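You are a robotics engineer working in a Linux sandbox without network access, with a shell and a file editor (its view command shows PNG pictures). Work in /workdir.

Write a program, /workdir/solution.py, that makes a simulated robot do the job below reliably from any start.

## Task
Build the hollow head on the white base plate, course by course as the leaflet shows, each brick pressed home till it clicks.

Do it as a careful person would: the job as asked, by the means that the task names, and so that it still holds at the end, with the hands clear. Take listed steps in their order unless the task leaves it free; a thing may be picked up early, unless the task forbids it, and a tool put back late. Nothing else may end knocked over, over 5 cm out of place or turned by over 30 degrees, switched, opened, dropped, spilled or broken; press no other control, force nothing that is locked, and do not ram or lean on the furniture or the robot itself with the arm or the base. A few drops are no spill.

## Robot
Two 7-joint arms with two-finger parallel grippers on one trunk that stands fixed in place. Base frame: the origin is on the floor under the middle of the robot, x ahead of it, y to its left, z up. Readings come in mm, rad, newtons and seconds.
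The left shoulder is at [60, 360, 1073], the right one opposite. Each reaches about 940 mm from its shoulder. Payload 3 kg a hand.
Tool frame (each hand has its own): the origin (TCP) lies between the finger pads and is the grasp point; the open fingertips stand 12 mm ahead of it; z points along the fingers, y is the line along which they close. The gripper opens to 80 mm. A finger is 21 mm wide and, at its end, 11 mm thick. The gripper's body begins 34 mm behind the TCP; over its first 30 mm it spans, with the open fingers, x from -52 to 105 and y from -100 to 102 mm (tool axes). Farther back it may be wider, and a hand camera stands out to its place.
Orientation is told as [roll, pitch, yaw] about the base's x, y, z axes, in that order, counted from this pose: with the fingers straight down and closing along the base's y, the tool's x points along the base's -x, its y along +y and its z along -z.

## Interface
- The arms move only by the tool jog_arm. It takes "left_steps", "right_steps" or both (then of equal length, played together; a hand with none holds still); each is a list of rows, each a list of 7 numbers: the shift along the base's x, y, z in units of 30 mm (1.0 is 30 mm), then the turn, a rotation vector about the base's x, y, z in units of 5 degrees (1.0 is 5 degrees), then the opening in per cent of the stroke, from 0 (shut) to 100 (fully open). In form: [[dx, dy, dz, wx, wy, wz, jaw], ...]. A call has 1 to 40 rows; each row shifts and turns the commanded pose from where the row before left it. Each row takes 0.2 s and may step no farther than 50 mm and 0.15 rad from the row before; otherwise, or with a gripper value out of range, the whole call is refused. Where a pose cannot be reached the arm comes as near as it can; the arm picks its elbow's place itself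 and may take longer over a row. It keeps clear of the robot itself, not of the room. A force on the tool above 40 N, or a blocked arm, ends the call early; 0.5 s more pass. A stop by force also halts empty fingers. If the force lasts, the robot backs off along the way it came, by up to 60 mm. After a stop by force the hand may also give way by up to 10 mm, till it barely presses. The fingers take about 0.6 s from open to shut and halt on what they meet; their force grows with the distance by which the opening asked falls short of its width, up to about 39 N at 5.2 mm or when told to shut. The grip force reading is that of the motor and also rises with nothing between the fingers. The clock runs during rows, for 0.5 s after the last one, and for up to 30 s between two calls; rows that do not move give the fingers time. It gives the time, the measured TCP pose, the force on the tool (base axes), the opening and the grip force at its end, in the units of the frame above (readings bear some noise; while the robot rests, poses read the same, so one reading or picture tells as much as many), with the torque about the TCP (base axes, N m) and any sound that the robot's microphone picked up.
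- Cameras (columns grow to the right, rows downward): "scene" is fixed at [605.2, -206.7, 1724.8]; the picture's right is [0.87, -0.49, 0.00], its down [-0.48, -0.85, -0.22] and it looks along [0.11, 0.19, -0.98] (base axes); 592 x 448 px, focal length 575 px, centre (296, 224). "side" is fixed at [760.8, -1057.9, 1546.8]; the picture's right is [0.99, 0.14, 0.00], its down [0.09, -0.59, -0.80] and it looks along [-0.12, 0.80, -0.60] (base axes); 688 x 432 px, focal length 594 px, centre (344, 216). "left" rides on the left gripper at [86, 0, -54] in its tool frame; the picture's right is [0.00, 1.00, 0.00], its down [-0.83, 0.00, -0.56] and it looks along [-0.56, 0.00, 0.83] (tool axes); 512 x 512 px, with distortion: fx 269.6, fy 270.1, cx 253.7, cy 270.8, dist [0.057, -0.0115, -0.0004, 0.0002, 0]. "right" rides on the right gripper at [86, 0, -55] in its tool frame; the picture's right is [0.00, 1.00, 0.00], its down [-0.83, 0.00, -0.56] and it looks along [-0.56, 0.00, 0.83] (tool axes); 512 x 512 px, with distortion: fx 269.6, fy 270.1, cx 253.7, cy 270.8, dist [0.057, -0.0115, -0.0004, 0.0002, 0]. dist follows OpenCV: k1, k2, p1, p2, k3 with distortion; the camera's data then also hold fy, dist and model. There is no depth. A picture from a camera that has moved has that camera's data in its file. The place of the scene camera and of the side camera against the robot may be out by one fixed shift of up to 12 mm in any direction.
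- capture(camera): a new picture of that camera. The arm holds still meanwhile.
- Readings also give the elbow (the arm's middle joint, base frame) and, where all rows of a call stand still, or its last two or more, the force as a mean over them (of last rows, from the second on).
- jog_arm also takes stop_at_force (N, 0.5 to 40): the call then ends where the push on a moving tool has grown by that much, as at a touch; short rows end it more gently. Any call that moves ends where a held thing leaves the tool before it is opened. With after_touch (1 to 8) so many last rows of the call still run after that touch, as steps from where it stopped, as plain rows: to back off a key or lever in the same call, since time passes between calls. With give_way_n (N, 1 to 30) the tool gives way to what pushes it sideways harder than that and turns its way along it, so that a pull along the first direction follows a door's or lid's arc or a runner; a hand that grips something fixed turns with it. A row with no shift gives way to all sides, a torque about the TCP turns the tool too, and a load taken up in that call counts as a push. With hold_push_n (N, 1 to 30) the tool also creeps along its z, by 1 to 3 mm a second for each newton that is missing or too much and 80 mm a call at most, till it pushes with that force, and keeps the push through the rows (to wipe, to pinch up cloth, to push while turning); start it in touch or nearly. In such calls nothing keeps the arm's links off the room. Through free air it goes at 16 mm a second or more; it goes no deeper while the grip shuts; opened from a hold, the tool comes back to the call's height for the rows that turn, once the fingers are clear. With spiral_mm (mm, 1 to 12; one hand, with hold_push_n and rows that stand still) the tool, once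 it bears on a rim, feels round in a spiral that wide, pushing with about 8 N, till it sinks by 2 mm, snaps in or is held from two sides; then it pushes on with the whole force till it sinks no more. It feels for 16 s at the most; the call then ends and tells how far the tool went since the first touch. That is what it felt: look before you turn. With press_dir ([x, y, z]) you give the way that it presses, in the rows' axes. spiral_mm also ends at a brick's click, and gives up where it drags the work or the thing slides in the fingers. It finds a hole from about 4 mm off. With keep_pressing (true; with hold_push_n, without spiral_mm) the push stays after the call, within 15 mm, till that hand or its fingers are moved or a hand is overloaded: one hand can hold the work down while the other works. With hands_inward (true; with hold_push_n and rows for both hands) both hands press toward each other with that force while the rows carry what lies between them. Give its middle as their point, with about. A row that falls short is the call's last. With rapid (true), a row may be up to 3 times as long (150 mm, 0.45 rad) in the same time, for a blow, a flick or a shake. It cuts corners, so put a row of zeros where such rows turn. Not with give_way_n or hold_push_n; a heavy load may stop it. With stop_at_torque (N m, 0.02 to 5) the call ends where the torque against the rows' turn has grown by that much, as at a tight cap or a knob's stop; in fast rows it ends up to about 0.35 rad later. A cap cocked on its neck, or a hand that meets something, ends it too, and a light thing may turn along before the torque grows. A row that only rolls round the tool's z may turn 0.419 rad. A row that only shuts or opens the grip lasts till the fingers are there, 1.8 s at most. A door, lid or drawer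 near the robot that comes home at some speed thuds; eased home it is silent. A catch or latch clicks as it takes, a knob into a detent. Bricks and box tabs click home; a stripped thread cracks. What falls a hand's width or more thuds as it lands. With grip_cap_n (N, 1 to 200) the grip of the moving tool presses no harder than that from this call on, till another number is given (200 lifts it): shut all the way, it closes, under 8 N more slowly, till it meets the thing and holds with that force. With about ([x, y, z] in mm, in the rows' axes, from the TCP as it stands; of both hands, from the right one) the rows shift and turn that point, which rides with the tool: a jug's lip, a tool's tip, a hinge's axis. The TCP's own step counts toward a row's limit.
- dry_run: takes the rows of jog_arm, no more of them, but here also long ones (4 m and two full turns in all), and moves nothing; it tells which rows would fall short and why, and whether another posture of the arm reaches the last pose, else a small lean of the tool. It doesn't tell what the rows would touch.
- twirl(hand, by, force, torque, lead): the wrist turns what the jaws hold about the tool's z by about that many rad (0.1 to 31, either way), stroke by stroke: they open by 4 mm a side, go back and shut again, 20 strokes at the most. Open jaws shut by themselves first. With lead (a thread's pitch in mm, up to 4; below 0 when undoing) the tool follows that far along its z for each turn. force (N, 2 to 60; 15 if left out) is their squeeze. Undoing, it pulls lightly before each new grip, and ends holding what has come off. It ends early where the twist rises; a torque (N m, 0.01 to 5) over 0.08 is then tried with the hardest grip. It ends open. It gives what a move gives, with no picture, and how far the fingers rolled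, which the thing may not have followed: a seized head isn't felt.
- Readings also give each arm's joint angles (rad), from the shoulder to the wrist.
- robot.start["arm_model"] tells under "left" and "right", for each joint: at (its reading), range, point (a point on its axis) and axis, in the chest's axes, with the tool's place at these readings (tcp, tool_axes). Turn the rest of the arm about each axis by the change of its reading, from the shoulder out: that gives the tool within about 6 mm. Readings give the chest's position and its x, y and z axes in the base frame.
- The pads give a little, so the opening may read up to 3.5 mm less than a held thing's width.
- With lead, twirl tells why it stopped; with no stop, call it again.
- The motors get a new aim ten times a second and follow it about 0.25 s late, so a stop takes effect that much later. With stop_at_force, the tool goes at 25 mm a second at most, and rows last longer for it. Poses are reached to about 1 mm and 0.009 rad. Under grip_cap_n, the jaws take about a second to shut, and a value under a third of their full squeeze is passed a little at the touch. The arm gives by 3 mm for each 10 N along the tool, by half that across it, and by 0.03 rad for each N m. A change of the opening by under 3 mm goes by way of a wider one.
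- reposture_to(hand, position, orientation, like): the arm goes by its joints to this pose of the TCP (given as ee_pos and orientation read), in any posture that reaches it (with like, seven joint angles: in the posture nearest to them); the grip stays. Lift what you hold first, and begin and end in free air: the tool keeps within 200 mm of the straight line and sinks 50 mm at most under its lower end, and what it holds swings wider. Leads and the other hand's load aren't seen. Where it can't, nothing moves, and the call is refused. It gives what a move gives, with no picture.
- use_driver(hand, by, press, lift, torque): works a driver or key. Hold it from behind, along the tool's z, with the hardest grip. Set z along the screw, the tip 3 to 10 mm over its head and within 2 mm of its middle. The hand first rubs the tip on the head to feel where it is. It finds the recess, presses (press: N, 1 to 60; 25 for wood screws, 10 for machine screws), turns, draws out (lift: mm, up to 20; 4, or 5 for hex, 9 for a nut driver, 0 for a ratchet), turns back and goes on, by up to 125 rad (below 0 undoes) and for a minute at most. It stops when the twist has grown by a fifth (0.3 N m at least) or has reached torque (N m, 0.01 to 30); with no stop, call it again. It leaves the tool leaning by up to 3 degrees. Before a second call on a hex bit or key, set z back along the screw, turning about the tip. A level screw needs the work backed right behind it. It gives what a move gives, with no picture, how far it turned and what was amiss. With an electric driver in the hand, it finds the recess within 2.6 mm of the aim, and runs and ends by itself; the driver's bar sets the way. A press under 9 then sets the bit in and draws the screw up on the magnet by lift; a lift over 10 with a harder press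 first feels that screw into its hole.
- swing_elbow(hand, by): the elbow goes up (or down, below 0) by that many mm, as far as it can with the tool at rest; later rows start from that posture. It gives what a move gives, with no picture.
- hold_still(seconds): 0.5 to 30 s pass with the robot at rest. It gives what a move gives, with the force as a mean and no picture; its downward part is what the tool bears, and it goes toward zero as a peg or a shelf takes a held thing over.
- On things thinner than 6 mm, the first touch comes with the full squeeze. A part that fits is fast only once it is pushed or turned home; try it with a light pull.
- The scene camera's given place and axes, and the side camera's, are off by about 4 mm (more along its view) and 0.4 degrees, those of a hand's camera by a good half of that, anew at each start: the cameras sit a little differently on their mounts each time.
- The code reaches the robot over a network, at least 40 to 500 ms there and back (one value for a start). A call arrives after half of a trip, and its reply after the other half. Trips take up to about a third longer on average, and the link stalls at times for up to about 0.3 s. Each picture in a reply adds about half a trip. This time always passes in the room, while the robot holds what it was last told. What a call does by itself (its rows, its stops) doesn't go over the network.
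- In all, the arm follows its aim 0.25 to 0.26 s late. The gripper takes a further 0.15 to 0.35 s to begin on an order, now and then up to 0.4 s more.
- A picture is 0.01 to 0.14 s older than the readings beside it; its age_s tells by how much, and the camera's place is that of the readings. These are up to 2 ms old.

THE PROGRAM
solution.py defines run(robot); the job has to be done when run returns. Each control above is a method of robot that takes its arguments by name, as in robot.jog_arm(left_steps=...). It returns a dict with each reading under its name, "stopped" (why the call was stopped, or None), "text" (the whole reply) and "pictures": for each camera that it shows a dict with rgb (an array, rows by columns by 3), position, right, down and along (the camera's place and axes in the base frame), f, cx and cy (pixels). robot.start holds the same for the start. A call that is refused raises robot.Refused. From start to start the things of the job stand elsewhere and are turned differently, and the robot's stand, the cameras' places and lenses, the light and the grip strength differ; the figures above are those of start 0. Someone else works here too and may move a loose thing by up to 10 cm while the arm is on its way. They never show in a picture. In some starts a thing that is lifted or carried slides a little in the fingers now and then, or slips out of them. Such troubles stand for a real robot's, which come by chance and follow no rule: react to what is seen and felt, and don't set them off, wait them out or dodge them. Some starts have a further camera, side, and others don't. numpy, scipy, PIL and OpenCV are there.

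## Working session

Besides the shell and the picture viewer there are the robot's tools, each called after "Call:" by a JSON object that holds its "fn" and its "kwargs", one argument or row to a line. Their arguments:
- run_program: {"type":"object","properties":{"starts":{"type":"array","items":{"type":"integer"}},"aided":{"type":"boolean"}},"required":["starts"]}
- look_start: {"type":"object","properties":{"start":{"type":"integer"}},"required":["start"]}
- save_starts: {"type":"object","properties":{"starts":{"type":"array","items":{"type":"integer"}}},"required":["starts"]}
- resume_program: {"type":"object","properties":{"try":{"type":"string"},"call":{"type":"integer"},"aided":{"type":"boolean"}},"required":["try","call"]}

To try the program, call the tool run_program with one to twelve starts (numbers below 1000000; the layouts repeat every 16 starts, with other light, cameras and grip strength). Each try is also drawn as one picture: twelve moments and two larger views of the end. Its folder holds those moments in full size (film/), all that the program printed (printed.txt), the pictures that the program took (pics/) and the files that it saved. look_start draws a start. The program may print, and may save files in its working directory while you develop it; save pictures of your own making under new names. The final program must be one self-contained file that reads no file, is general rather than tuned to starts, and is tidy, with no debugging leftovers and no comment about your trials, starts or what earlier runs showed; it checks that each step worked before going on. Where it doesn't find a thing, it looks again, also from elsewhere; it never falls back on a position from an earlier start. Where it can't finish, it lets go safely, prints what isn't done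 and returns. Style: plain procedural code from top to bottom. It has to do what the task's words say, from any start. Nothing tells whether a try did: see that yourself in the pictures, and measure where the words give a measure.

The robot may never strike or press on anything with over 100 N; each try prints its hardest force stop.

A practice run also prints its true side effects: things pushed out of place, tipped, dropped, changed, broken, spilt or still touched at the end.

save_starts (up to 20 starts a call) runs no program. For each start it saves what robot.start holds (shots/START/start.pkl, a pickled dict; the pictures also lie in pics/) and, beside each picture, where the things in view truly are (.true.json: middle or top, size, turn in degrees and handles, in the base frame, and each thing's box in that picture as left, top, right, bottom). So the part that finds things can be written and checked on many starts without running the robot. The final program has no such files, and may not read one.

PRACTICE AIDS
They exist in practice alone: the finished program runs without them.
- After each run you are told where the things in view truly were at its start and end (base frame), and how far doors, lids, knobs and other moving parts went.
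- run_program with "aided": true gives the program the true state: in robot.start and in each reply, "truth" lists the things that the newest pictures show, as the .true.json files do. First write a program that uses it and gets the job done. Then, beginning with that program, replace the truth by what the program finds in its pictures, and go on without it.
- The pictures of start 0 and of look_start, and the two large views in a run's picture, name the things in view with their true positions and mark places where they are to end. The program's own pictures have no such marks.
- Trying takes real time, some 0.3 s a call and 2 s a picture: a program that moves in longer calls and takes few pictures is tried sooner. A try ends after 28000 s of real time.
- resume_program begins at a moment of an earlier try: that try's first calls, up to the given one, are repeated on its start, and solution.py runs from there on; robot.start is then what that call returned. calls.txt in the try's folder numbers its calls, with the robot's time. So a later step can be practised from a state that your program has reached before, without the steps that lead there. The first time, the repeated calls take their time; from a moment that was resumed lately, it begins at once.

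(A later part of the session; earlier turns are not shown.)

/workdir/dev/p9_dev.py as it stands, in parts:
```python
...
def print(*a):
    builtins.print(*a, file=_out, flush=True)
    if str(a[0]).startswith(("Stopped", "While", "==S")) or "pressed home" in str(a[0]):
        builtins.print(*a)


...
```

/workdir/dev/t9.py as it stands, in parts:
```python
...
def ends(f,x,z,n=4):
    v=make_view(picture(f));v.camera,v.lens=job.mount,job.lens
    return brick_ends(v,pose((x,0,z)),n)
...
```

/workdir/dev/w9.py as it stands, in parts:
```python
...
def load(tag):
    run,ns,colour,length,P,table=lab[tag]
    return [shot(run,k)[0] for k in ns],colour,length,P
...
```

```bash
cd /workdir; sed -n 1490,1611p solution.py; sed -n 935,968p solution.py; ls runs/035_start217/film runs/035_start217/pics | head -60
```

```text
    set_jaws(job, hand, 0)
    return False


def find_plate_again(job):
    """Finds the plate from well above, once it has been moved."""
    for height in (190, 310):
        if search_from(job, height, [job.plate[2, 3]]) is not None:
            return
    raise Trouble("the base plate is gone")


def better_shift(job):
    """The shift of the plate that best brings all seats into the builder's reach: short and past the loose bricks."""
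    points = np.vstack([put(brick.pose, brick_points(brick.length)) for brick in job.loose] + [np.zeros(3)])

    def worth(shift):
        plate = pose(shift) @ job.plate
        room = box_gaps(points, plate, PLATE_HALF, COURSE).min()
        spare = seat_leeway(job, job.hand, plate)
        cost = 0.2 * norm(shift) + 20 * (norm(shift) > 45)
        return min(spare, 25) + 3 * min(spare - 5, 0) + 0.5 * min(room, 15) - cost

    steps = np.arange(-110, 111, 11)
    return max((shift for shift in grid(steps, steps, [0]) if on_table(job, job.plate[:3, 3] + shift)), key=worth)


def make_room(job):
    """Where the builder cannot get at all seats, shut fingertips press on the model and drag the plate a little way."""
    shift = np.zeros(3) if seat_leeway(job, job.hand, job.plate) > 0 else better_shift(job)
    if not shift.any():
        return
    top = job.plate @ seat_of(job.built[-1]) @ pose((0, 0, COURSE)) if job.built else job.plate
    for hand, turn in itertools.product(by_preference(job), (0, 0.6, -0.6, 1.2, -1.2)):
        start = level(*top[:3, 3] + (0, 0, STUD + FINGERTIP), bearing(job, hand, top) + turn)
        if min(leeway(job, hand, pose(by) @ start) for by in ((0, 0, 0), (0, 0, 50), shift)) > -20:
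            job.opening[hand] = 0
            if reach_with(job, hand, raised(start, 30)) and feel_to(job, hand, raised(start, 2)):
                jog(job, hand, [np.zeros(6)] * 8 + [np.r_[shift, 0, 0, 0] / 20] * 20, hold_push_n=6)
                job.aim[hand] = tool(job, hand)
                job.plate = pose((*step_between(start, job.aim[hand])[:2], 0)) @ job.plate
            lift(job, hand)
            job.opening[hand] = 30
            find_plate_again(job)
            return


def easier_way(job, part):
    """A part as it is planned or turned half round, whichever the builder's wrist sets more easily."""
    def ease(turn):
        place = job.plate @ seat_of(part) @ level(0, 0, LOW_GRIP, turn)
        return min(leeway(job, job.hand, place), 0) - abs(wrapped(yaw_of(place) - bearing(job, job.hand, job.plate)))

    turn = max((0, np.pi), key=ease)
    return SimpleNamespace(**{**vars(part), "way": part.way + np.degrees(turn), "grip": part.grip * np.cos(turn)})


def build(job, planned):
    """Takes a brick for a part of the plan and sets it, with new tries where that fails."""
    sides = neighbour_sides(job, planned)
    away = sum(sides) if sides else np.array([planned.x, planned.y])
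    for failures in range(7):
        make_room(job)
        part = easier_way(job, planned)
        take(job, part, LOW_GRIP if away.any() else HIGH_GRIP)
        held = job.load.pose
        tilt = turn_of(held @ level(0, 0, 0, -yaw_of(held)))[1]
        job.load.pose = pose((held[0, 3], job.bias[1], held[2, 3]), (0, tilt, 0))  # the fingers have squared it
        for attempt in range(2):
            if not sight(job, part, attempt):
                break
            done = set_on_studs(job, part, away) if away.any() else set_between(job, part)
            lift(job, job.hand)
            if done:
                job.built.append(planned)
                return
        put_down(job, suspect=failures % 2 == 1)
    raise Trouble(f"a {planned.colour} 2 x {planned.length} brick would not click")


# ---------------------------------------------------------------- the job

def new_job(robot):
    """All that the program knows of the robot and the table."""
    chest = pose(robot.start["chest position"])
    chest[:3, :3] = np.transpose(robot.start["chest axes"])
    job = SimpleNamespace(
        robot=robot, reading=robot.start, clicks=0, opening=dict.fromkeys(HANDS, STROKE),
        shoulder={hand: put(chest, robot.start["arm_model"][hand]["point"][1]) for hand in HANDS},
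        hand=None, mount=None, lens=None,   # the builder, and its camera's place on it and lens
        shifts={},                          # how far each fixed camera is out
        plate=None, leaflet=None, table=0.0,
        ground=[],                          # the outline of the known part of the table
        loose=[],                           # bricks seen upright on the table
        missing=[],                         # bricks that a closer look did not find
        strays=[],                          # bricks that may lie anyhow near some place
        barred=[],                          # poses that a hand failed to reach
        built=[],                           # the parts of the plan that have clicked
        load=None,                          # the held brick and its pose in the hand
        bias=np.zeros(2))                   # how far held bricks lay from where they seemed to, as clicks showed
    job.aim = {hand: tool(job, hand) for hand in HANDS}
    return job


def run(robot):
    job = new_job(robot)
    try:
        survey(job)
        for part in PLAN[len(job.built):]:
            build(job, part)
    except (Trouble, robot.Refused) as trouble:
        print(f"Stopped: {trouble}.")
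    try:
        if job.load:
            put_down(job)
        for hand in HANDS:
            park(job, hand)
    except (Trouble, robot.Refused) as trouble:
        print(f"While clearing away: {trouble}.")
    for part in PLAN[len(job.built):]:
        print(f"Not done: step {part.step}, {part.colour} 2 x {part.length} brick.")
    print(f"{len(job.built)} of {len(PLAN)} bricks are pressed home.")
            return False
    return len(shots) >= 4


def survey(job):
    """Finds the plate, the leaflet and the bricks, chooses the builder and calibrates its camera."""
    for _ in range(3):
        job.shifts = {}
        views = overview(job)
        for view in itertools.chain(views.values(), (look(job, hand) for hand in HANDS)):
            plate = search_plate(view, job.shoulder["left"][2] - np.arange(180, 480, 25))
            if plate is not None:
                break
        else:
            continue
        set_plate(job, plate)
        job.hand = max(HANDS, key=lambda hand: min(seat_leeway(job, hand, plate), 60)
                       - norm(plate[:2, 3] - job.shoulder[hand][:2]) / 100)
        if search_from(job, 310, plate[2, 3] + np.arange(-60, 61, 10)) is None:
            continue
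        note_room(job, views)
        if calibrate(job):
            job.shifts = {}
            views = overview(job)
            note_room(job, views)
            if job.plate[:3, 1] @ job.leaflet[:3, 1] < 0:
                job.plate = job.plate @ level(0, 0, 0, np.pi)
            for view in views.values():
                note_bricks(job, view)
            return
    raise Trouble("the base plate was not found")


def listed(job, part):
runs/035_start217/film:
00_0s.png
01_30s.png
02_76s.png
03_112s.png
04_161s.png
05_253s.png
06_356s.png
07_549s.png
08_645s.png
09_755s.png
10_933s.png
11_1050s.png

runs/035_start217/pics:
000_left.json
000_left.png
000_right.json
000_right.png
000_scene.json
000_scene.png
000_side.json
000_side.png
004_scene.json
004_scene.png
005_side.json
005_side.png
008_left.json
008_left.png
011_left.json
011_left.png
013_left.json
013_left.png
016_left.json
016_left.png
018_left.json
018_left.png
021_left.json
021_left.png
023_left.json
023_left.png
026_left.json
026_left.png
028_left.json
028_left.png
031_left.json
031_left.png
033_left.json
033_left.png
037_scene.json
037_scene.png
038_side.json
038_side.png
041_left.json
041_left.png
044_left.json
044_left.png
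046_left.json
046_left.png
049_left.json
```

```bash
cd /workdir/runs/035_start217/pics; python3 - <<'E'
import json,glob
from PIL import Image
for f in sorted(glob.glob('0[0-6]*_left.json'))[:26]:
    d=json.load(open(f)); print(f,[round(v) for v in d['position']])
ims=[Image.open(f).convert('RGB').crop((230,190,450,370)).resize((440,360)) for f in ('000_scene.png','004_scene.png','037_scene.png')]
o=Image.new('RGB',(1320,360))
for i,m in enumerate(ims): o.paste(m,(440*i,0))
o.save('/tmp/p217.png')
E
```

```text
000_left.json [429, 379, 1031]
008_left.json [582, 161, 1107]
011_left.json [585, 153, 959]
013_left.json [604, 144, 909]
016_left.json [555, 163, 851]
018_left.json [645, 155, 871]
021_left.json [676, 206, 832]
023_left.json [661, 140, 893]
026_left.json [645, 129, 893]
028_left.json [574, 125, 832]
031_left.json [641, 94, 869]
033_left.json [601, 32, 848]
041_left.json [609, 187, 1109]
044_left.json [614, 177, 947]
046_left.json [634, 172, 908]
049_left.json [583, 192, 850]
051_left.json [671, 189, 869]
054_left.json [702, 243, 834]
056_left.json [691, 173, 893]
059_left.json [675, 163, 893]
061_left.json [606, 157, 834]
064_left.json [673, 128, 870]
066_left.json [638, 63, 848]
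```

View /tmp/p217.png

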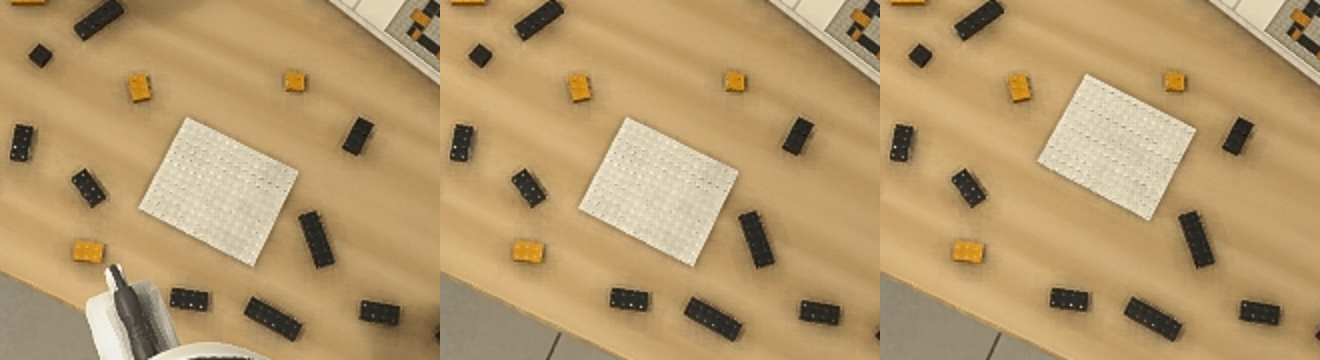

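```bash
cd /workdir/runs; python3 - <<'E'
import glob,json
import numpy as np, cv2
from PIL import Image, ImageDraw
o=Image.new('RGB',(4*330,3*330))
for i,d in enumerate(sorted(glob.glob('035_start*'))):
    f=sorted(glob.glob(d+'/film/*.png'))[-1]
    im=Image.open(f).convert('RGB'); a=np.asarray(im).astype(float)
    # model = darkest compact patch that is ringed by white
    g=a.mean(2); sat=a.max(2)-a.min(2)
    dark=(g<70).astype(np.float32); white=((g>150)&(sat<0.25*g)).astype(np.float32)
    wood=((sat>0.3*g)&(g>90)).astype(np.float32)
    b=lambda m,k: cv2.blur(m,(k,k))
    ringw=(b(wood,111)*111**2-b(wood,71)*71**2)/(111**2-71**2)
    s=b(dark,31)*b(white,61)*np.clip(ringw,0,1)**2
    y,x=np.unravel_index(s.argmax(),s.shape)
    c=im.crop((x-55,y-55,x+55,y+55)).resize((330,330),Image.LANCZOS)
    ImageDraw.Draw(c).text((4,4),d[-3:],fill=(255,0,0))
    o.paste(c,(330*(i%4),330*(i//4)))
o.save('/tmp/ends.png')
E
```

```text
(no output)
```

View /tmp/ends.png

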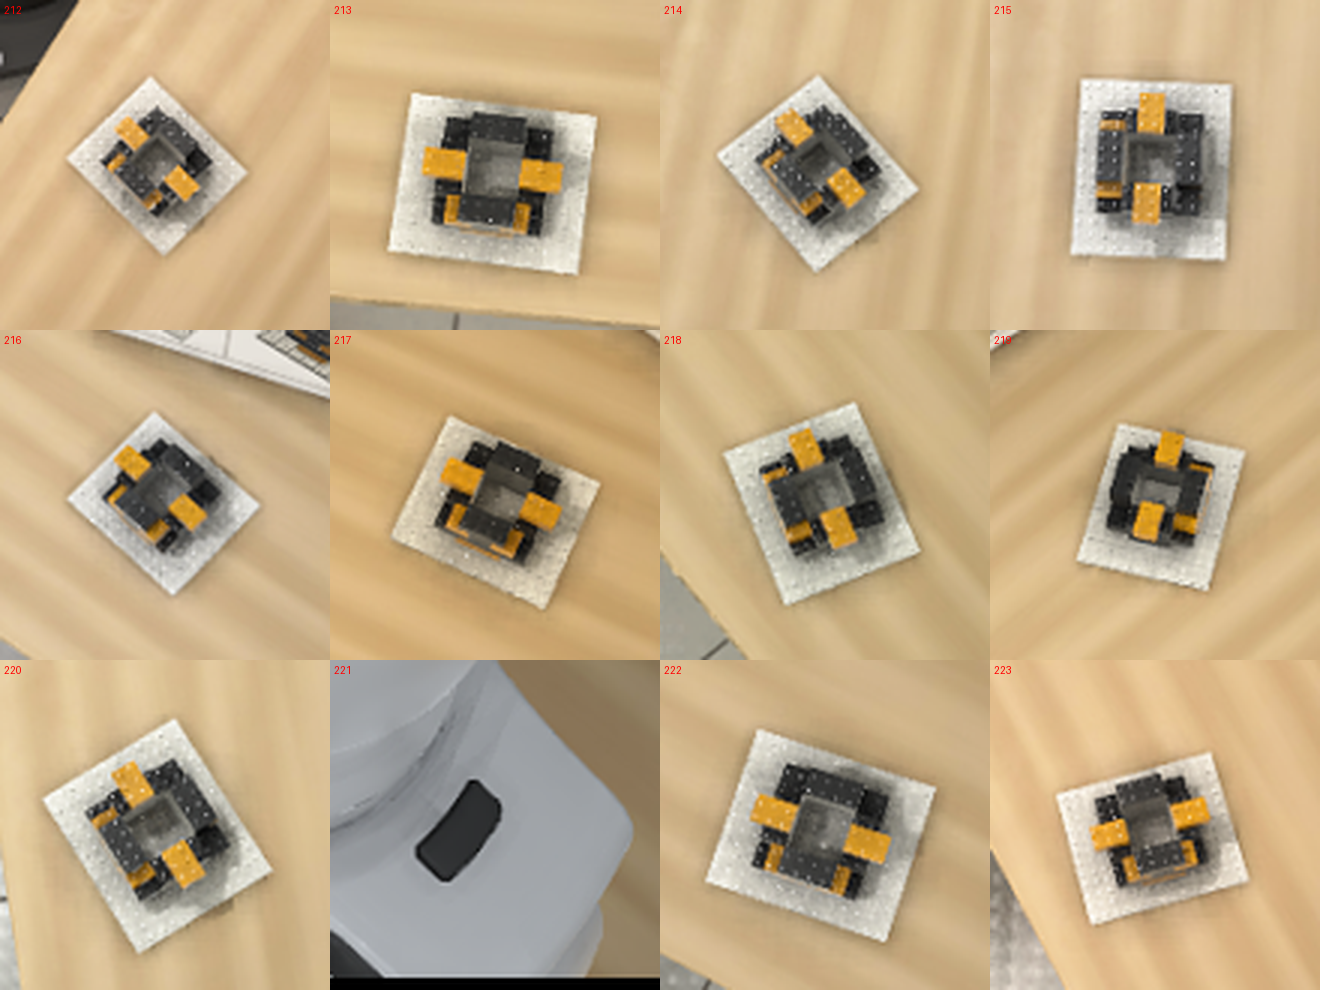

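View /workdir/runs/035_start221/film.png

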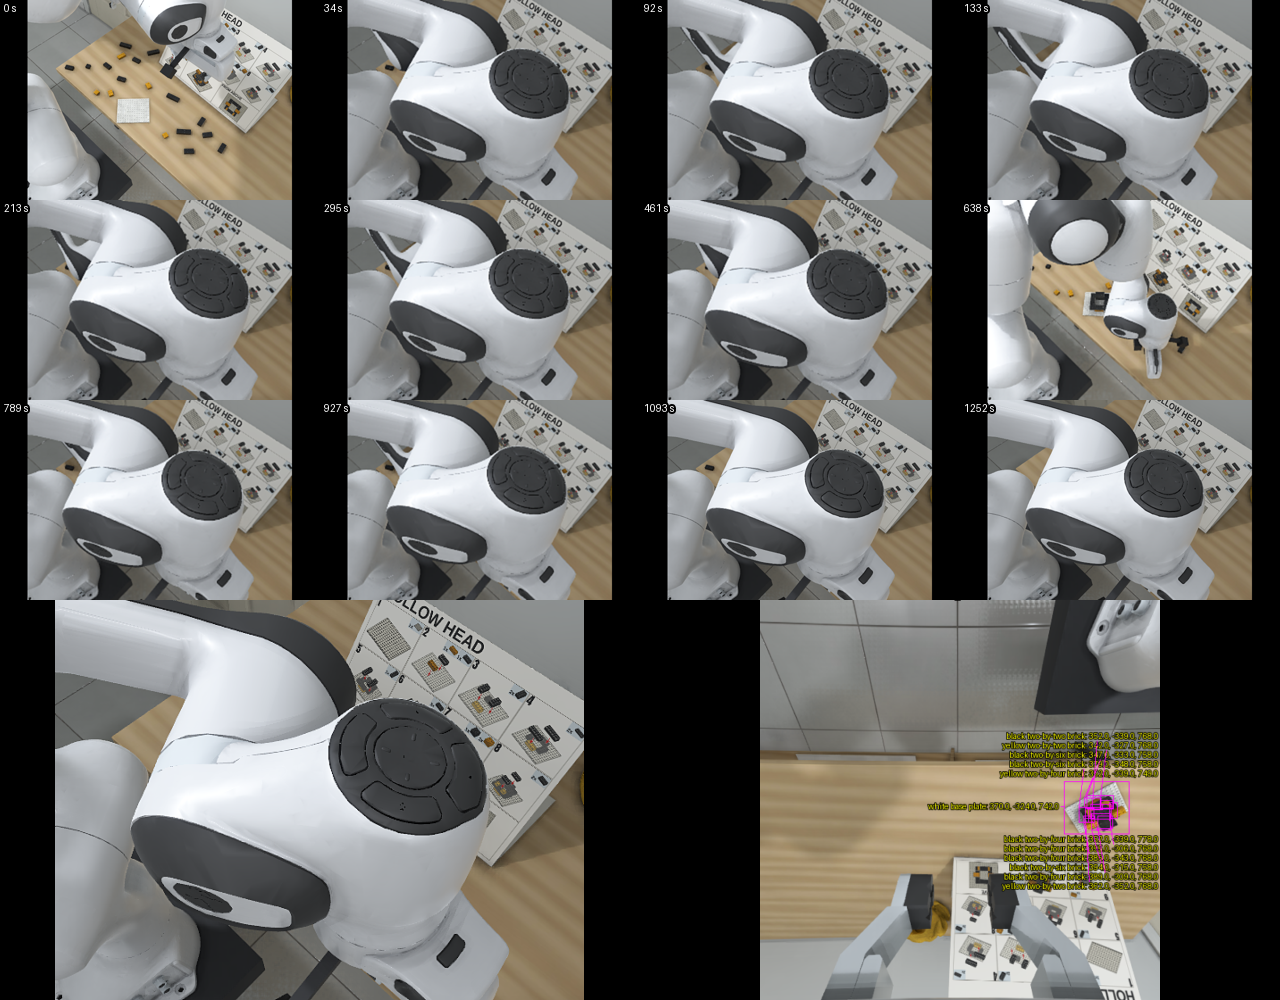

